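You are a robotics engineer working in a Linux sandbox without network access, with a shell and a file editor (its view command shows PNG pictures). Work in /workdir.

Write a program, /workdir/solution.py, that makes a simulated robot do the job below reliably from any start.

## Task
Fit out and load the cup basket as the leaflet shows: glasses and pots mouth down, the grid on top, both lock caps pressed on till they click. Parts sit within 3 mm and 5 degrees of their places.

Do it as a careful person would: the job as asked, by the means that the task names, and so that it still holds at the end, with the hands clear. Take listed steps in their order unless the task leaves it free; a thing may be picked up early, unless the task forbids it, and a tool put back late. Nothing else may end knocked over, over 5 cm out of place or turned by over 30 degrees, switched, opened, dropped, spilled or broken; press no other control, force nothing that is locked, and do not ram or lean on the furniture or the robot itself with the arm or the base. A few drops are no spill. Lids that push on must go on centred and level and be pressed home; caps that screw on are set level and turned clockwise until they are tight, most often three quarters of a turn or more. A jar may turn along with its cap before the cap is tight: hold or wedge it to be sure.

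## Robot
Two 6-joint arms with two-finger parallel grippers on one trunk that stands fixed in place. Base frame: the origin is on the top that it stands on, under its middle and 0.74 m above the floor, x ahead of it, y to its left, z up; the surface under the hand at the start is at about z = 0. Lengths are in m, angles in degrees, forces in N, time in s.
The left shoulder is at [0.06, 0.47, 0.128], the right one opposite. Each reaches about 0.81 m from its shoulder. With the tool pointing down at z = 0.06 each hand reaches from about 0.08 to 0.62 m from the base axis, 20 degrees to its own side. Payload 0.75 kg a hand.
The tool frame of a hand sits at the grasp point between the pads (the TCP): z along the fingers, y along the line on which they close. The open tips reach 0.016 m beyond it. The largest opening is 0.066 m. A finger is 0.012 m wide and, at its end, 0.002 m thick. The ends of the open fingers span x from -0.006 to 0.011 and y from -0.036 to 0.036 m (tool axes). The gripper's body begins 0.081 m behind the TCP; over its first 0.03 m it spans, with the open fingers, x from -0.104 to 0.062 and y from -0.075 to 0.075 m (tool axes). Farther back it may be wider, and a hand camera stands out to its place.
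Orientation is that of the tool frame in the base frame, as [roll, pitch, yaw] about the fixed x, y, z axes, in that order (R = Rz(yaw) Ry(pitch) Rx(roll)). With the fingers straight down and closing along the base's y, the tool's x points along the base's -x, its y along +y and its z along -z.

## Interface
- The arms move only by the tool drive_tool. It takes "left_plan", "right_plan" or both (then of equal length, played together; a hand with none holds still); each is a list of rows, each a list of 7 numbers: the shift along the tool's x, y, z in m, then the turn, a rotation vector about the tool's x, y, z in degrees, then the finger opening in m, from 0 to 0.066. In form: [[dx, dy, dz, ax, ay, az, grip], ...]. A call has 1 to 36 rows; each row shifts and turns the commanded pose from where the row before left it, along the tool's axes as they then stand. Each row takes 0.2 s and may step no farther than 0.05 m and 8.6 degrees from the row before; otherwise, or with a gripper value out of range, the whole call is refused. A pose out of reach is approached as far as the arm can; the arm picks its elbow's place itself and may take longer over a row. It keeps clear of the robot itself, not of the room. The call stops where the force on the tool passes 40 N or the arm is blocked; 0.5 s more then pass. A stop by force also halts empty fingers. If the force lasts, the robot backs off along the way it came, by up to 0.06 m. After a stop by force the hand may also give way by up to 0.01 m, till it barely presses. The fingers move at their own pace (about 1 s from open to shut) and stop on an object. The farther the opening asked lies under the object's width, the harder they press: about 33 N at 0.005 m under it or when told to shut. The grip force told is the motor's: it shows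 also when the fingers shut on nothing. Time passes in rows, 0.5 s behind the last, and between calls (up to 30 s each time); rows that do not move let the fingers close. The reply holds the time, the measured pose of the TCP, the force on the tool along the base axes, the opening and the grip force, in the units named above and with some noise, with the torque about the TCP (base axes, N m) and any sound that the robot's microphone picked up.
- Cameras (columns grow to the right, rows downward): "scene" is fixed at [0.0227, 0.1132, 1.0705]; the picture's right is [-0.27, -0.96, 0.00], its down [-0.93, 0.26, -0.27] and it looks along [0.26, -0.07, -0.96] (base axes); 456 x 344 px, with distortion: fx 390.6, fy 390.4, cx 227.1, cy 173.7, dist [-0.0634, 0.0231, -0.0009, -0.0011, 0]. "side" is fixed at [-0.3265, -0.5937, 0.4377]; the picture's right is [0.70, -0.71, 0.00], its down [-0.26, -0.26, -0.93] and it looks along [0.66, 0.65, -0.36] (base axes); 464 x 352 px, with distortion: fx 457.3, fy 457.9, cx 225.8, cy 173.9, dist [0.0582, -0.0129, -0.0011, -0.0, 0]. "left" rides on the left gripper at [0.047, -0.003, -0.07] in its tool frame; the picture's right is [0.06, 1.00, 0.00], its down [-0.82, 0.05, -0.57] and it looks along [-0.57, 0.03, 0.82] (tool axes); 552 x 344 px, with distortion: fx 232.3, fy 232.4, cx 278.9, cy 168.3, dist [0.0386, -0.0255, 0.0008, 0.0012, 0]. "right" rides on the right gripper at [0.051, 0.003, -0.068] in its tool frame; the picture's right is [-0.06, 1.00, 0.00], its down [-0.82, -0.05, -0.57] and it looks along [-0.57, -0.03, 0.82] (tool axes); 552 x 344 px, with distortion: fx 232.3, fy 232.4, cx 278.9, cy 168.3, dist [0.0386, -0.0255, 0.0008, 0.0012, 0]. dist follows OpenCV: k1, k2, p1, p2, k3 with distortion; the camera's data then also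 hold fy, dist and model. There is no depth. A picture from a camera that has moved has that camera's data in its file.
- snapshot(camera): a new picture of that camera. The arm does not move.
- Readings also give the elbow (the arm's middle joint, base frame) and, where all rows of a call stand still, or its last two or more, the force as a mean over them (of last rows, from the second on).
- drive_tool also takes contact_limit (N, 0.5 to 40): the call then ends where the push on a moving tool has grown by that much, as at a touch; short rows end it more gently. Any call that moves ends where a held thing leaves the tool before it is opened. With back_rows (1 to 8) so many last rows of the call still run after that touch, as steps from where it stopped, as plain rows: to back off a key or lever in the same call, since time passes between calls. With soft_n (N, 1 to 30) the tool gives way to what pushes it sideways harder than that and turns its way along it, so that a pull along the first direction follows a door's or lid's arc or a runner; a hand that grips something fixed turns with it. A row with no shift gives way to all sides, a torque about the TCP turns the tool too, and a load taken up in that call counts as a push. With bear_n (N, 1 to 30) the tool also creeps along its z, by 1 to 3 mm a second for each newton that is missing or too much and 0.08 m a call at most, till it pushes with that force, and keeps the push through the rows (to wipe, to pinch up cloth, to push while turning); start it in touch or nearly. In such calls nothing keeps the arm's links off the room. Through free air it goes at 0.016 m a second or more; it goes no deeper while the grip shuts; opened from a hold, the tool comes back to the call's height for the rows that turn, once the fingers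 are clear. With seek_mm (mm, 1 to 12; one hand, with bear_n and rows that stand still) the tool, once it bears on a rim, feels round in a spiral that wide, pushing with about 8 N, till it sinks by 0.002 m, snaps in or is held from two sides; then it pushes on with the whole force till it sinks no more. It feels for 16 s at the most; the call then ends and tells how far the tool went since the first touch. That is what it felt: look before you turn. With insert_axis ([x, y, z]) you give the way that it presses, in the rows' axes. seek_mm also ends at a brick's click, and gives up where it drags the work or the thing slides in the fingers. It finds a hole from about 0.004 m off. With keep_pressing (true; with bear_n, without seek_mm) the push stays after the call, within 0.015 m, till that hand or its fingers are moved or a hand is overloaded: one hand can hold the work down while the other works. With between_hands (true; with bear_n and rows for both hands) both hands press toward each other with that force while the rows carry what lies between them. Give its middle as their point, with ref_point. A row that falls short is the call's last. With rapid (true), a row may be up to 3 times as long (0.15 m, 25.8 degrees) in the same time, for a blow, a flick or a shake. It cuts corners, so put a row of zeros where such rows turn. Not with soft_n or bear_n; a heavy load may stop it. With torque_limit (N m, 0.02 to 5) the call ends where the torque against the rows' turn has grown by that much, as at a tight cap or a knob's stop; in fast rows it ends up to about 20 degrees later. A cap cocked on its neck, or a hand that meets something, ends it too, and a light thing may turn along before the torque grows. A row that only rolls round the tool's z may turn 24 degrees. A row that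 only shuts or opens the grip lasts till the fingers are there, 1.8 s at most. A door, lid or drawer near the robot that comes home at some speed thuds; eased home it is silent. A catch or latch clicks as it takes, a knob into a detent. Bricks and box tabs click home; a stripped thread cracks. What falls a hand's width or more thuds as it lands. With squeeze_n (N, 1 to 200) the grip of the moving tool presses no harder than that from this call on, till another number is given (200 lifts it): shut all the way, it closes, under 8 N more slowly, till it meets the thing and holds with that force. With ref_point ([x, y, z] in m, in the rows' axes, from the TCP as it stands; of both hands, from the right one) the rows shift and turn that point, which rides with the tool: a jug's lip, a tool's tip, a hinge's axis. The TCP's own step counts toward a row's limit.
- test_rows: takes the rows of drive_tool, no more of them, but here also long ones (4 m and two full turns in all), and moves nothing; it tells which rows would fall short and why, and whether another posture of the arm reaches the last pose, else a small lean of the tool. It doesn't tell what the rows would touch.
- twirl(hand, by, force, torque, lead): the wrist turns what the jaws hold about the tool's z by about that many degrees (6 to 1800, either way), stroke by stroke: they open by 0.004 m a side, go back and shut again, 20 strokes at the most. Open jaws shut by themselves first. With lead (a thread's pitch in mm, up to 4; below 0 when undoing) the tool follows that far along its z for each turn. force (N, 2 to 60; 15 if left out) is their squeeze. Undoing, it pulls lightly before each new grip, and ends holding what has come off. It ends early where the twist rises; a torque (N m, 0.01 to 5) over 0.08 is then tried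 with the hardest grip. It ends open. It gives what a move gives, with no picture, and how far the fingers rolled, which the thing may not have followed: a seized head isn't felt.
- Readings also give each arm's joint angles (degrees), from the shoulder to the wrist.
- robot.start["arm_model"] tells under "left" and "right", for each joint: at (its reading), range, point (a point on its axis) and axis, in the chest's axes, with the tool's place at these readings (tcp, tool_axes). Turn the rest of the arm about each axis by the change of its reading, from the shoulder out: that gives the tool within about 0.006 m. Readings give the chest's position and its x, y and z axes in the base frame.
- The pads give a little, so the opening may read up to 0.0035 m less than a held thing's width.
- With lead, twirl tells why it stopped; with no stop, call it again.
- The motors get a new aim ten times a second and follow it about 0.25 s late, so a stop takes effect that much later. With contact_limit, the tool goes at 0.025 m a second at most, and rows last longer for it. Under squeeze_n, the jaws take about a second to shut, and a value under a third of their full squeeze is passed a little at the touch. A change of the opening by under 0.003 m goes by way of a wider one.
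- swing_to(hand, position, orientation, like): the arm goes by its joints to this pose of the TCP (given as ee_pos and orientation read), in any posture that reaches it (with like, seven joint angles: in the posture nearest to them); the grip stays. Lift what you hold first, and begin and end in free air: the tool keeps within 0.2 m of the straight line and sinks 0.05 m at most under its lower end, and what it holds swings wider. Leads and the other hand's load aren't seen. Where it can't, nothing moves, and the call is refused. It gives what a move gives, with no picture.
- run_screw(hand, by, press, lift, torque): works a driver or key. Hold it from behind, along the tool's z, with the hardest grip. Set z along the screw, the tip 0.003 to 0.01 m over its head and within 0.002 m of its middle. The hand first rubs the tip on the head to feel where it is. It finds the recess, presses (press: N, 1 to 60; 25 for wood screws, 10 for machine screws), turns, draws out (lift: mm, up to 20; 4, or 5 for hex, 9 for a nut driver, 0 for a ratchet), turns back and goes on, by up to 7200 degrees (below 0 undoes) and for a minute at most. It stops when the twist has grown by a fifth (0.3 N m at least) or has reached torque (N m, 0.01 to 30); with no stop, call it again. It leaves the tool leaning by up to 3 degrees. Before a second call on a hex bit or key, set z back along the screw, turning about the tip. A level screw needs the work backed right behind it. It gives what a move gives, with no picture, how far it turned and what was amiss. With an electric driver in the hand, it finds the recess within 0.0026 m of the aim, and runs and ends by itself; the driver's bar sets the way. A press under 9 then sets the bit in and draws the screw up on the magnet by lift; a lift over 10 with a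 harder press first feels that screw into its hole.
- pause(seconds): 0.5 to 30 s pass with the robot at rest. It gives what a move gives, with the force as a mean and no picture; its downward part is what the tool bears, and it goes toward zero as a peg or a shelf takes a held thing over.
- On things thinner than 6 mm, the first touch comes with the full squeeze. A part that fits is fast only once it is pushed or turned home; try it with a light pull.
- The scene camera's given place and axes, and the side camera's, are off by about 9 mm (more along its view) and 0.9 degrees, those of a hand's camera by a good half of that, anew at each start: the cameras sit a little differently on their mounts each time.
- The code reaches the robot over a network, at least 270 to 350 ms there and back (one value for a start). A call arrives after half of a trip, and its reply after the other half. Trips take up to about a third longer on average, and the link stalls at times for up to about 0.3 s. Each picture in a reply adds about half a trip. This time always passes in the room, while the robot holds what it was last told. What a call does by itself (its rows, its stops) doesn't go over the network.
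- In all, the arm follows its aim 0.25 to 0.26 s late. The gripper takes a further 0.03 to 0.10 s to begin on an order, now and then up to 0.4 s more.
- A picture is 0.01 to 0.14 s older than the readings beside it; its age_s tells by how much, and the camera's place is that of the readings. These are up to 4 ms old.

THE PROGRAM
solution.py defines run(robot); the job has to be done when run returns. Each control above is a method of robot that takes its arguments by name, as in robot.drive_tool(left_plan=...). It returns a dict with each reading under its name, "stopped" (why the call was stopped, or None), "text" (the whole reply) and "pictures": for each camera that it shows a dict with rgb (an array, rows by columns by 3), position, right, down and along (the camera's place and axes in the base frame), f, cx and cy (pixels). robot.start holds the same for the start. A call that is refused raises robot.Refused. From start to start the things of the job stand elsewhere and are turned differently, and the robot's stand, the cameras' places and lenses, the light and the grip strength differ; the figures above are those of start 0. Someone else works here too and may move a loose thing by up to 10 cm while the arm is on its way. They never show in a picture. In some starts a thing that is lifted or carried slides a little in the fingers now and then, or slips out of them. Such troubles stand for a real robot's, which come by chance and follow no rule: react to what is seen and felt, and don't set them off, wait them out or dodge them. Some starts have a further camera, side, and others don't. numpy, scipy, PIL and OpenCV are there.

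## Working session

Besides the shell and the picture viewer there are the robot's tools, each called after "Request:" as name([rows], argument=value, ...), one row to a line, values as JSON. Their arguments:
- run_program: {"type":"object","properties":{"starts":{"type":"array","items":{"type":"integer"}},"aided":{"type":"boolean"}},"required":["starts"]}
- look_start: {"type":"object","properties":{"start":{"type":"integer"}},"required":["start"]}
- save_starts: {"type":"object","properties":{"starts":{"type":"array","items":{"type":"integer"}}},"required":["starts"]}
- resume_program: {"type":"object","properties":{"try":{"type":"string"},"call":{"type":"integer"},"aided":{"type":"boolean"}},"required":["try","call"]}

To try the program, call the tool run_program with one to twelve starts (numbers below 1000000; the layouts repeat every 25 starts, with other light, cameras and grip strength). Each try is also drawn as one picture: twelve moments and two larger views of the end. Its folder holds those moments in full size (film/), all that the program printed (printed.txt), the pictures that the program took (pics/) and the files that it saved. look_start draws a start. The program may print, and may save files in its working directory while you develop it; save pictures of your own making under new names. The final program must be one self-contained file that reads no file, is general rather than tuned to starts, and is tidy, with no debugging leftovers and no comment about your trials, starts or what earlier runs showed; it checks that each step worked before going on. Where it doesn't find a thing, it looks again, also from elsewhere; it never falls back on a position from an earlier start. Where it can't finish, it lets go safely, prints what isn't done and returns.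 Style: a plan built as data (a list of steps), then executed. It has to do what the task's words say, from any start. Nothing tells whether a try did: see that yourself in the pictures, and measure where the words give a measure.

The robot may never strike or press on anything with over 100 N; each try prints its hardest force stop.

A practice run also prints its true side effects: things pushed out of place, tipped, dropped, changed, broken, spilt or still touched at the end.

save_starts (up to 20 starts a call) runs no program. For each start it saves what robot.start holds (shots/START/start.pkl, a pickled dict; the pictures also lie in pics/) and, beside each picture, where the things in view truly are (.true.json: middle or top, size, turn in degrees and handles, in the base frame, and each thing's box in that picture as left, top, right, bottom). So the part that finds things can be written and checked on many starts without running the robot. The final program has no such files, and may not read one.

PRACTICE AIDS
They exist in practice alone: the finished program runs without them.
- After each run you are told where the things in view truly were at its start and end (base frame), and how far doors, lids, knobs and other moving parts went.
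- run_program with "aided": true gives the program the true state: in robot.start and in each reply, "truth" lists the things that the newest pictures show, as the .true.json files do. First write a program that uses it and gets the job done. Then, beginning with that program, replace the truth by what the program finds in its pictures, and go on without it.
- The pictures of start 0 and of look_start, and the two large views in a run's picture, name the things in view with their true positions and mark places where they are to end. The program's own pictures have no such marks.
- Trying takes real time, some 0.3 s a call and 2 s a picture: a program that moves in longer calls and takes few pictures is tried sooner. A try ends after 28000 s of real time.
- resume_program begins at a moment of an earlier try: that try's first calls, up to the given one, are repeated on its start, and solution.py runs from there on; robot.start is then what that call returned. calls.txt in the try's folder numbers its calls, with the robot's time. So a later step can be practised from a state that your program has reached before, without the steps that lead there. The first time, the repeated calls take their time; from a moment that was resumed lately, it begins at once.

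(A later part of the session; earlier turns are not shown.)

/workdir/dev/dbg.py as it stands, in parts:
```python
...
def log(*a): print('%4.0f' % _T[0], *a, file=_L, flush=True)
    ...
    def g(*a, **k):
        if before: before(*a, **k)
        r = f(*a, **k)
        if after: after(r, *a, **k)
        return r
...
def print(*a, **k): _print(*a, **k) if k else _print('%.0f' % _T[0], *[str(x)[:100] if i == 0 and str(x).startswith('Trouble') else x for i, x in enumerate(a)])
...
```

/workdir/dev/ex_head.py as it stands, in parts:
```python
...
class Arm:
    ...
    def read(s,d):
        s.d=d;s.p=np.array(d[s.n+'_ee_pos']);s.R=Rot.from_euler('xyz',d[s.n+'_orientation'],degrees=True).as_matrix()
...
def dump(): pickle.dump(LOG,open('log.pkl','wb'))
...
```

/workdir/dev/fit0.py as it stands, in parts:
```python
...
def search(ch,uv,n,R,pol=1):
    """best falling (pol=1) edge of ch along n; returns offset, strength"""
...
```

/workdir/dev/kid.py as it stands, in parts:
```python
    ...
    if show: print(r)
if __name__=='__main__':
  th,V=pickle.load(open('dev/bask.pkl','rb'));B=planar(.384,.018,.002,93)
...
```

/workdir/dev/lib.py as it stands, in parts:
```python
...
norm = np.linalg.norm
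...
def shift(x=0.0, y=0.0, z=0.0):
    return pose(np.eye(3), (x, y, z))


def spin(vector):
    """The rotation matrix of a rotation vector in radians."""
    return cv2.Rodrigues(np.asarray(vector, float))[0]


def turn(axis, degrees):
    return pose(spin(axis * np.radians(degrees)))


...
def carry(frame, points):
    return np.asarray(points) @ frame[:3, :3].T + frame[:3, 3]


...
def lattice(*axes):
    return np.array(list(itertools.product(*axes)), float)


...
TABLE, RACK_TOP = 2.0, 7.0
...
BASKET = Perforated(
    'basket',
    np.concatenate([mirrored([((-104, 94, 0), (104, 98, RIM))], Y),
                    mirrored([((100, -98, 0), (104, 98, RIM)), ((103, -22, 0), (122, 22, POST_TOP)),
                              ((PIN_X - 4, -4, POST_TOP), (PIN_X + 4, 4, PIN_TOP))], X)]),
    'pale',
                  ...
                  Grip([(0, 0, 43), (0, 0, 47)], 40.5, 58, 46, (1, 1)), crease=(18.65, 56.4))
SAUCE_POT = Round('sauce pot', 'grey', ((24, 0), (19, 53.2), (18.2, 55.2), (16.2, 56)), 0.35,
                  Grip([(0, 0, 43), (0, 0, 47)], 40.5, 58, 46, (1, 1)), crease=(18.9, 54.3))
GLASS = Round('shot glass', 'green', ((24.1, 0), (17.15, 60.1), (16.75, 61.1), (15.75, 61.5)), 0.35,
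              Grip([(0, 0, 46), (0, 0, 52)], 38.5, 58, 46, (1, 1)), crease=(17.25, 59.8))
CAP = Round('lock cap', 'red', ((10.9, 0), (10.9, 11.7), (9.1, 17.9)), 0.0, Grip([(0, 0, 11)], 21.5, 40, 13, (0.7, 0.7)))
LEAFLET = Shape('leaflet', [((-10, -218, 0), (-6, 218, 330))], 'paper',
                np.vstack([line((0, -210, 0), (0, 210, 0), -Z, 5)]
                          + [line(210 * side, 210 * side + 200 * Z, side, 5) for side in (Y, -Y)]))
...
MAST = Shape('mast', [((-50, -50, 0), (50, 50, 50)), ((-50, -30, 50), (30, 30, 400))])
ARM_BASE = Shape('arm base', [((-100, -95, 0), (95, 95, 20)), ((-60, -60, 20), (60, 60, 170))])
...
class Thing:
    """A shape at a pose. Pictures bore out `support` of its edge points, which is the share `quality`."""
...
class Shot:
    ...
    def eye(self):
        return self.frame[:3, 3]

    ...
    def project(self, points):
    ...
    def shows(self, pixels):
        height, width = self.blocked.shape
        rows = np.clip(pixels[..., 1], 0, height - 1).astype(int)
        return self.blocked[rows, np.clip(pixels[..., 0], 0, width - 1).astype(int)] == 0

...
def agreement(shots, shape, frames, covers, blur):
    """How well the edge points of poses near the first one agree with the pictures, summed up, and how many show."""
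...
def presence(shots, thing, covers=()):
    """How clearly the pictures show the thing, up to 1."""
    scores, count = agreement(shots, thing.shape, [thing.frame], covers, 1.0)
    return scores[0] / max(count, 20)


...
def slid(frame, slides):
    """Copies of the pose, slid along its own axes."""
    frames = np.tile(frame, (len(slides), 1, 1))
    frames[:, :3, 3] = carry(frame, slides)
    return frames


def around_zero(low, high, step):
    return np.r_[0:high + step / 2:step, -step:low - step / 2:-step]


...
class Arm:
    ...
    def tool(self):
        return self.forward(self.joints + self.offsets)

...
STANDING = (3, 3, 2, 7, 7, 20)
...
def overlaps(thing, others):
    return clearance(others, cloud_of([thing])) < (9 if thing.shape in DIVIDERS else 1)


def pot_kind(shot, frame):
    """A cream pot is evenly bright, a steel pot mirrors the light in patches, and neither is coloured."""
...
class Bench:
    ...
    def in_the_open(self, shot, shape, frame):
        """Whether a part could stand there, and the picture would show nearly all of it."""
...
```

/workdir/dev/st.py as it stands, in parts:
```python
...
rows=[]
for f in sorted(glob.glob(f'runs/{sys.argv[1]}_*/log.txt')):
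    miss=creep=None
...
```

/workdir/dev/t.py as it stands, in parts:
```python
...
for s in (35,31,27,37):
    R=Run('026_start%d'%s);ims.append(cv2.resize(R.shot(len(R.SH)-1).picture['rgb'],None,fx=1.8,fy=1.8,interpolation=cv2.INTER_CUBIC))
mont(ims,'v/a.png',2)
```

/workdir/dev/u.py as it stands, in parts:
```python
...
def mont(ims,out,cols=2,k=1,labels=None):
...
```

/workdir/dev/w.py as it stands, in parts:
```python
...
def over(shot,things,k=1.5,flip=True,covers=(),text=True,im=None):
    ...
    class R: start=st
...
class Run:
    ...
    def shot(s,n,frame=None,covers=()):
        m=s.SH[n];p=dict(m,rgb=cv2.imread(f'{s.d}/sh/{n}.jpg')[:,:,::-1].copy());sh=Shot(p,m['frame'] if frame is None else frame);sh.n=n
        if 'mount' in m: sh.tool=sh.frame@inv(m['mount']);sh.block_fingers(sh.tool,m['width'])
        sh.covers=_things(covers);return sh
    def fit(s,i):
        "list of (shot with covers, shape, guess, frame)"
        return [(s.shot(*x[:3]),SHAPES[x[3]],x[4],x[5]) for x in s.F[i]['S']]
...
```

View /workdir/v/a.png

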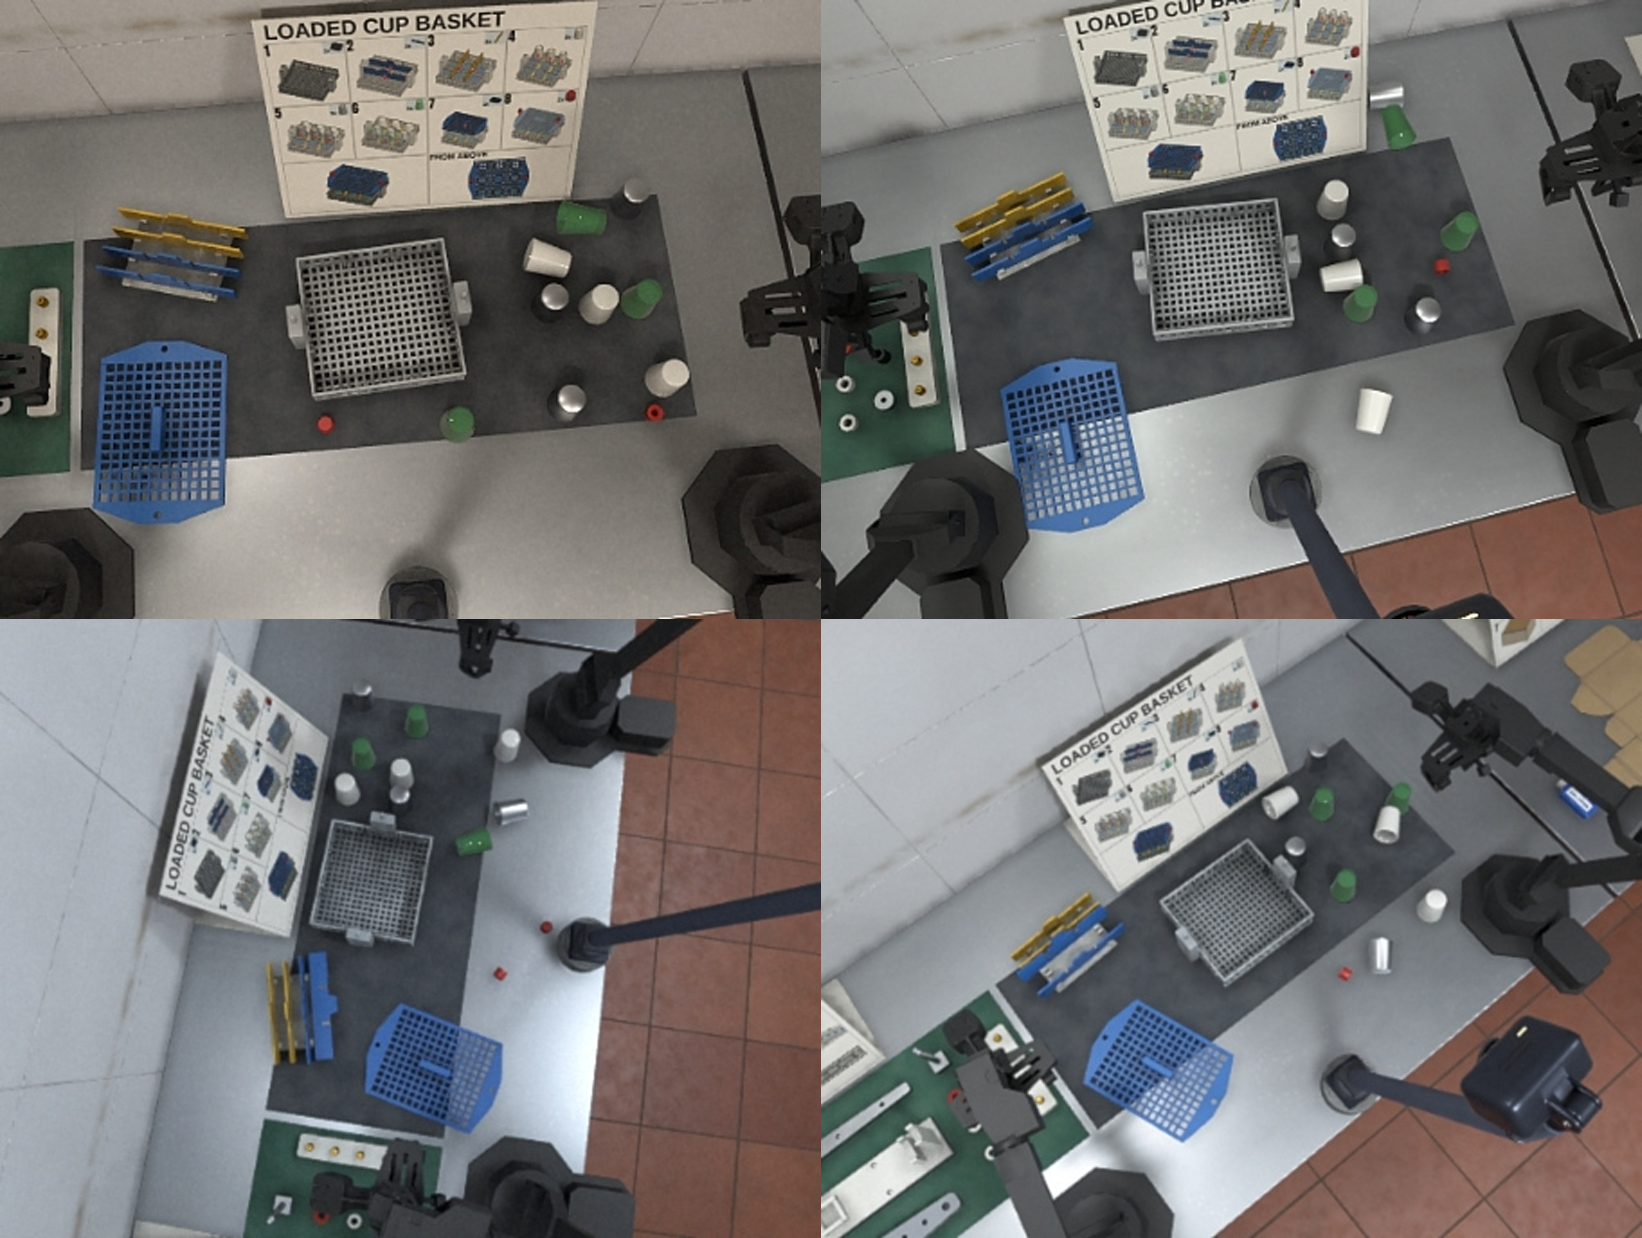

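```bash
cd /workdir
cat > dev/scan.py <<'E'
from w import *
def stances(shape):
    (foot,_),(head,h)=shape.profile[:2];a=np.arctan2(foot-head,h)
    ly=shift(-shape.height/2,0,foot*np.cos(a))@turn(Y,90+np.degrees(a))
    return [shift()]+[turn(Z,d)@ly for d in range(0,360,15)]+[shift(z=shape.height)@turn(Y,180)]
def scan(shot,shape,stances,spot,span):
    step=1.7*norm(shot.eye-(*spot[:2],0))/shot.picture['f'];ticks=around_zero(-9*step,9*step,step);size=19*step
    slides=lattice(ticks,ticks,(0,));out=[]
    for c in lattice(*[around_zero(-span,span,size)]*2)+spot[:2]:
        if not shot.shows(shot.project(np.r_[c,shape.height/2])): continue
        for k,st in enumerate(stances):
            frames=slid(shift(*c,TABLE),slides)@st
            s,n=agreement([shot],shape,frames,(),1.5)
            out.append((s.max()/max(n,50),frames[s.argmax()],k))
    return sorted(out,key=lambda o:-o[0])
def cands(sh,p,shapes=(SAUCE_POT,GLASS,CAP),up=False):
    C=[]
    for shape in shapes:
        o=scan(sh,shape,stances(shape)[:1 if up else 99],np.array(p,float),200);seen=[]
        for s,f,k in o:
            if s<.3 or len(seen)>40: break
            if any(norm(f[:3,3]-g[:3,3])<8 and f[:,2]@g[:,2]>.9 for g in seen): continue
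            seen.append(f)
            t=fit([sh],shape,f,STANDING if k in(0,25) else (2,3,3,80,7,.01));t.k=k;t.s=s;t.p=presence([sh],t);C.append(t)
    C.sort(key=lambda t:-t.p);found=[]
    for t in C:
        if t.p>.3 and not overlaps(t,[f for f in found if f.shape is t.shape]): found.append(t)
    return found
if __name__=='__main__':
    ims=[]
    for a in sys.argv[1:]:
        s,k=a.split(':');R=Run('026_start'+s)
        V=[l.replace('[',' ').replace(']',' ').split()[2:] for l in open(R.d+'/log.txt') if 'VIEW' in l];n,x,y=map(float,V[int(k)])
        sh=R.shot(int(n));t0=time.time();F=cands(sh,(x,y));print(a,'%.1fs'%(time.time()-t0),'; '.join('%s%d %.2f %.2f %.2f'%(t.shape.name[:2],t.k,t.s,t.p,t.quality) for t in F))
        for t in F: t.quality=t.p
        ims.append(over(sh,[t for t in F if t.p>.38],1.4))
    mont(ims,'v/a.png',2)
E
./py dev/scan.py 35:12 31:6 31:13 27:6 37:0 37:10
```

```text
35:12 9.5s sh18 0.79 0.81 0.55; sa18 0.61 0.73 0.64; sa6 0.69 0.56 0.49; sa2 0.53 0.54 0.59; sa1 0.47 0.54 0.68; sa2 0.49 0.51 0.34; sa0 0.47 0.47 0.76; sa25 0.48 0.44 0.52; sa7 0.51 0.42 0.64; sa25 0.49 0.40 0.44; sa1 0.44 0.35 0.63
31:6 6.8s lo0 0.92 0.90 1.00; sa0 0.86 0.87 1.00; sa7 0.81 0.86 0.89; sh1 0.65 0.84 0.95; sa0 0.71 0.68 0.80; sa25 0.60 0.55 0.69; sa13 0.51 0.47 0.33; sa23 0.51 0.45 0.58; sa2 0.48 0.45 0.54; sa25 0.49 0.44 0.41; sa25 0.48 0.40 0.49
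31:13 5.9s lo1 0.88 0.87 1.00; sh0 0.45 0.74 0.65; sa10 0.68 0.71 0.64; sa0 0.67 0.67 0.83; sa25 0.49 0.47 0.53; sa13 0.49 0.45 0.45; sa13 0.42 0.45 0.46; sa1 0.45 0.42 0.24; sa12 0.47 0.42 0.43; sa12 0.59 0.41 0.68; sa13 0.46 0.41 0.49; sh18 0.33 0.40 0.39
27:6 7.4s lo0 0.88 0.85 0.38; sa0 0.86 0.84 1.00; sh2 0.78 0.81 0.78; sa0 0.67 0.65 0.85; sa16 0.45 0.58 0.43; sa1 0.59 0.52 0.52; sa1 0.48 0.46 0.49; sa3 0.51 0.44 0.76; sa25 0.51 0.41 0.38; sa6 0.43 0.39 0.44; sh0 0.36 0.37 0.35
37:0 7.0s sa0 0.84 0.86 1.00; lo25 0.88 0.86 0.63; sh23 0.84 0.82 0.67; sh0 0.83 0.80 0.81; sa10 0.68 0.72 0.90; sa23 0.58 0.64 0.80; sa13 0.47 0.61 0.70; sa0 0.53 0.56 0.71; sa13 0.44 0.47 0.37; sa0 0.46 0.42 0.27; sa1 0.43 0.38 0.33; sa9 0.46 0.35 0.61; sa14 0.44 0.33 0.53
37:10 7.2s sa22 0.85 0.89 0.91; sh0 0.84 0.81 0.79; sh0 0.82 0.79 0.90; sa6 0.81 0.74 0.53; sh0 0.78 0.73 0.81; lo3 0.35 0.68 0.00; sa0 0.59 0.67 0.96; sa0 0.64 0.62 0.82; sa7 0.52 0.59 0.52; sa25 0.58 0.56 0.62; sa13 0.48 0.53 0.71; sa0 0.51 0.49 0.57; sa25 0.57 0.42 0.43; sa7 0.47 0.37 0.66
```

View /workdir/v/a.png

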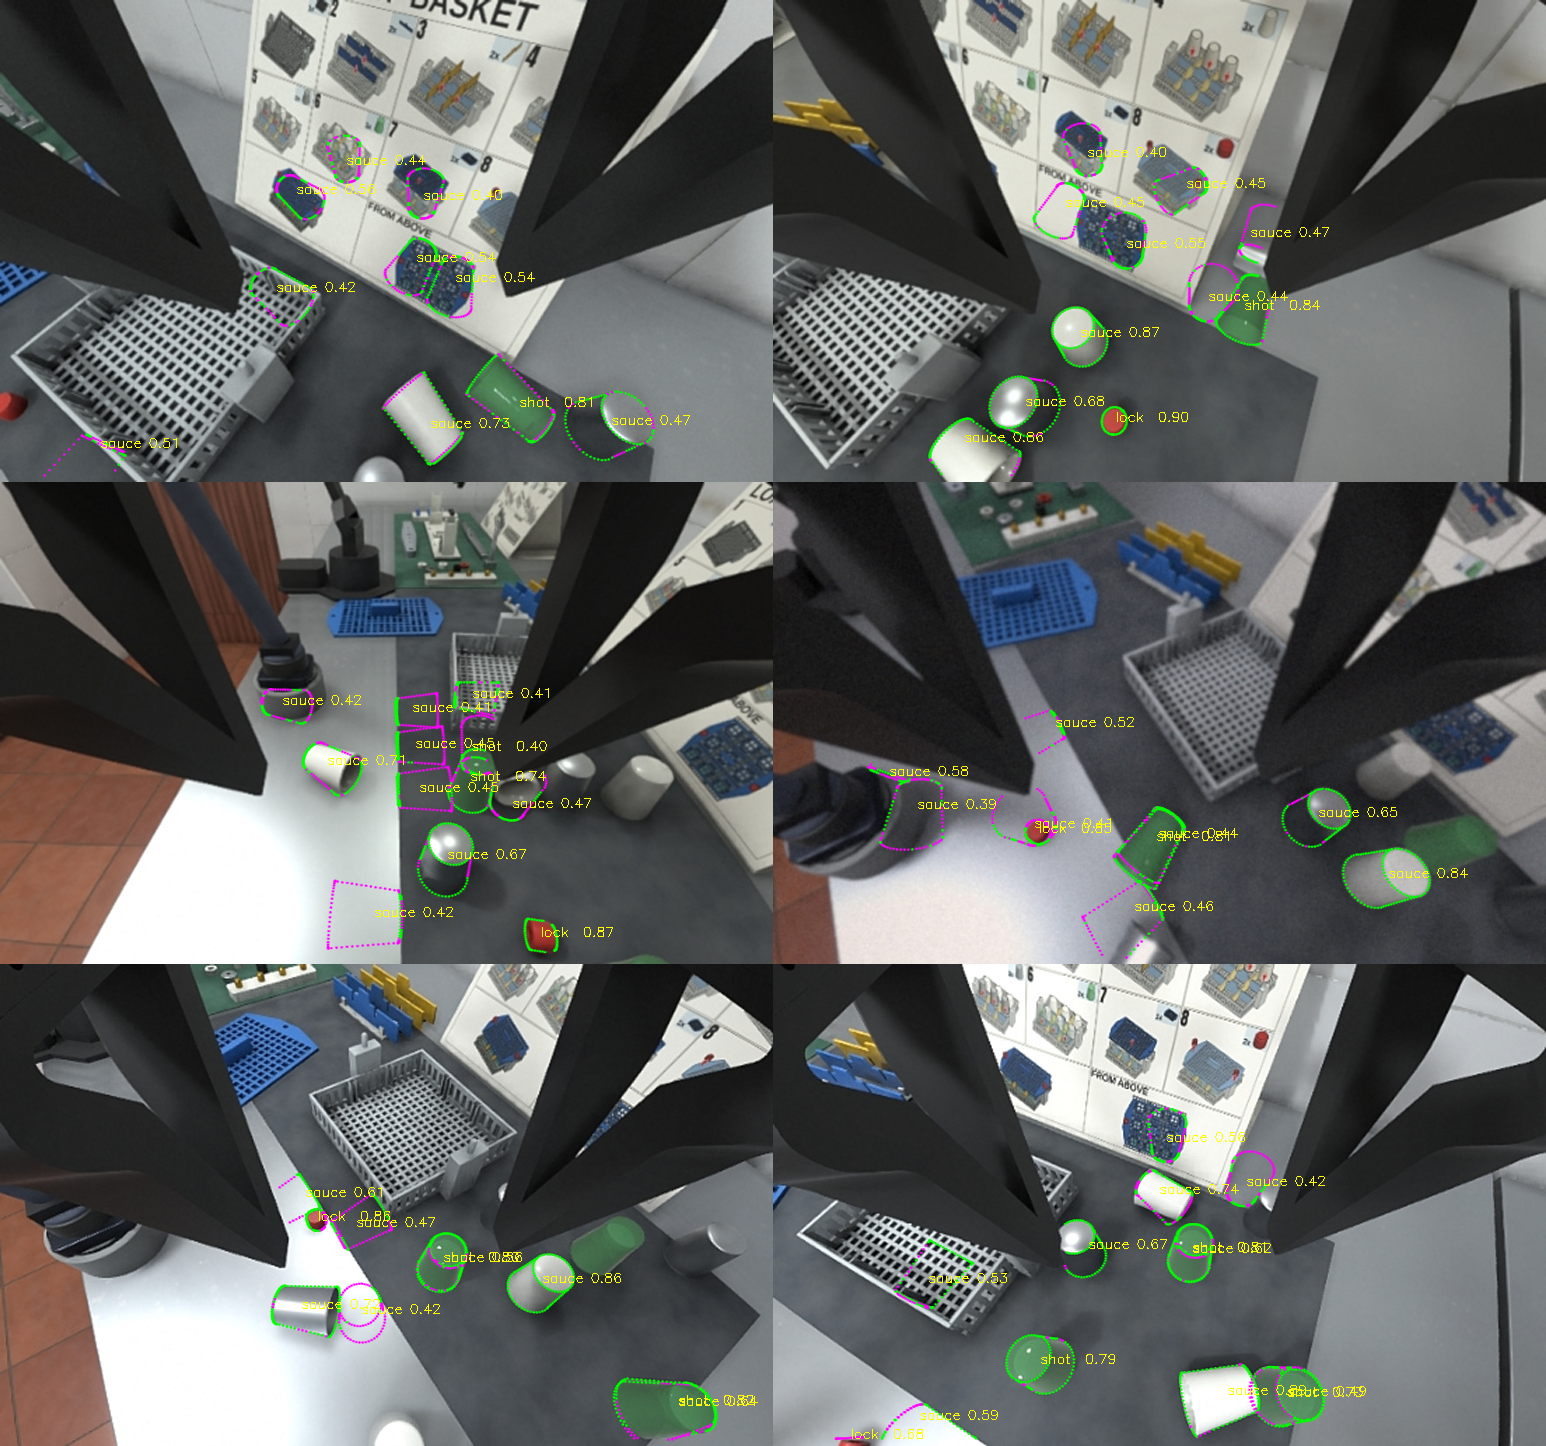

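```bash
cd /workdir && cat > dev/t.py <<'E'
from scan import *
import re
O=[]
for d in sorted(glob.glob('runs/02[3-6]*/fits.pkl')):
    name=d.split('/')[1];R=Run(name);L=open(R.d+'/log.txt').read()
    m=re.search(r'\n *(\d+) MAP (.*) missing',L);c=re.search(r'CAL.*\)\] \[(.*?)\] leaflet \[(.*?)\]',L)
    if not m: continue
    T=int(m[1]);true=[(n,np.array(v.split(),float)) for n,v in re.findall(r'(\w+ \w+) \[(.*?)\]',m[2])]
    if name=='025_start6': true.append(('sauce pot',np.array([529,-327.])))
    b,l=[np.array(x.split(),float) for x in c.groups()]
    class B(Bench):
        def __init__(s):
            s.basket=Thing(BASKET,shift(*b[:3])@turn(Z,b[3]));s.leaflet=Thing(LEAFLET,shift(*l[:3])@turn(Y,30));s.loose=[]
            s.fixed=[Thing(MAST,shift())]+[Thing(ARM_BASE,shift(60,y)) for y in(470,-470)]
    J=B();ns={f['S'][0][0] for f in R.F if f['who']=='detect' and f['t']<=T+1}
    for n in sorted(ns)[:12]:
        sh=R.shot(n);ray=sh.tool[:3,:3]@spin(-Y*.3)@Z;p=sh.eye+ray*(30-sh.eye[2])/ray[2]
        for t in cands(sh,p[:2],up=True):
            if not J.in_the_open(sh,t.shape,t.frame): continue
            if t.shape is SAUCE_POT and pot_kind(sh,t.frame) is None: continue
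            ok=any(k[-3:]==t.shape.name[-3:] and norm(v[:2]-t.frame[:2,3])<9 for k,v in true)
            P=carry(t.frame,t.shape.cloud);vis=sh.shows(sh.project(P)).mean();u=sh.project(P);cc=(u.min(0)+u.max(0))/2;k=100/np.ptp(u,axis=0).max()/1.4
            im=cv2.getRectSubPix(over(sh,[t],k,flip=False,text=False),(100,100),tuple(map(float,cc*k)))[::-1,::-1].copy() if (t.p<.55 or not ok) else None
            O.append((name,n,t.shape.name,ok,t.s,t.p,t.quality,vis,im))
pickle.dump(O,open('dev/up.pkl','wb'))
for k in('sauce pot','shot glass','lock cap'):
    for ok in(1,0):
        A=np.array([o[4:7] for o in O if o[2]==k and o[3]==ok])
        if len(A): print(k,ok,len(A),*np.percentile(A,(0,5,25,50) if ok else (50,90,98,100),axis=0).T)
ims=[]
for o in sorted([o for o in O if not o[3]],key=lambda o:-o[5]*o[6])[:28]+sorted([o for o in O if o[3] and o[8] is not None],key=lambda o:o[5]*o[6])[:28]:
    cv2.putText(o[8],'%s %d %s'%(o[0][9:],o[1],o[2][:2]),(1,10),0,.35,(255,255,0),1);cv2.putText(o[8],'%.2f %.2f %.1f'%o[5:8],(1,97),0,.35,(0,255,255),1);ims.append(o[8])
mont(ims,'v/a.png',14)
E
time ./py dev/t.py
```

```text
sauce pot 1 298 [0.3  0.43 0.6  0.68] [0.37 0.47 0.61 0.68] [0.56 0.71 0.81 0.88]
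sauce pot 0 51 [0.36 0.42 0.43 0.44] [0.32 0.38 0.41 0.48] [0.32 0.47 0.54 0.61]
shot glass 1 171 [0.43 0.71 0.8  0.82] [0.54 0.73 0.76 0.78] [0.37 0.64 0.73 0.8 ]
shot glass 0 22 [0.37 0.55 0.6  0.61] [0.34 0.46 0.59 0.62] [0.31 0.46 0.52 0.54]
lock cap 1 84 [0.37 0.84 0.87 0.89] [0.8  0.82 0.85 0.86] [0.52 0.58 0.75 0.9 ]
real	1m18.852s
user	1m17.282s
sys	0m0.386s
```

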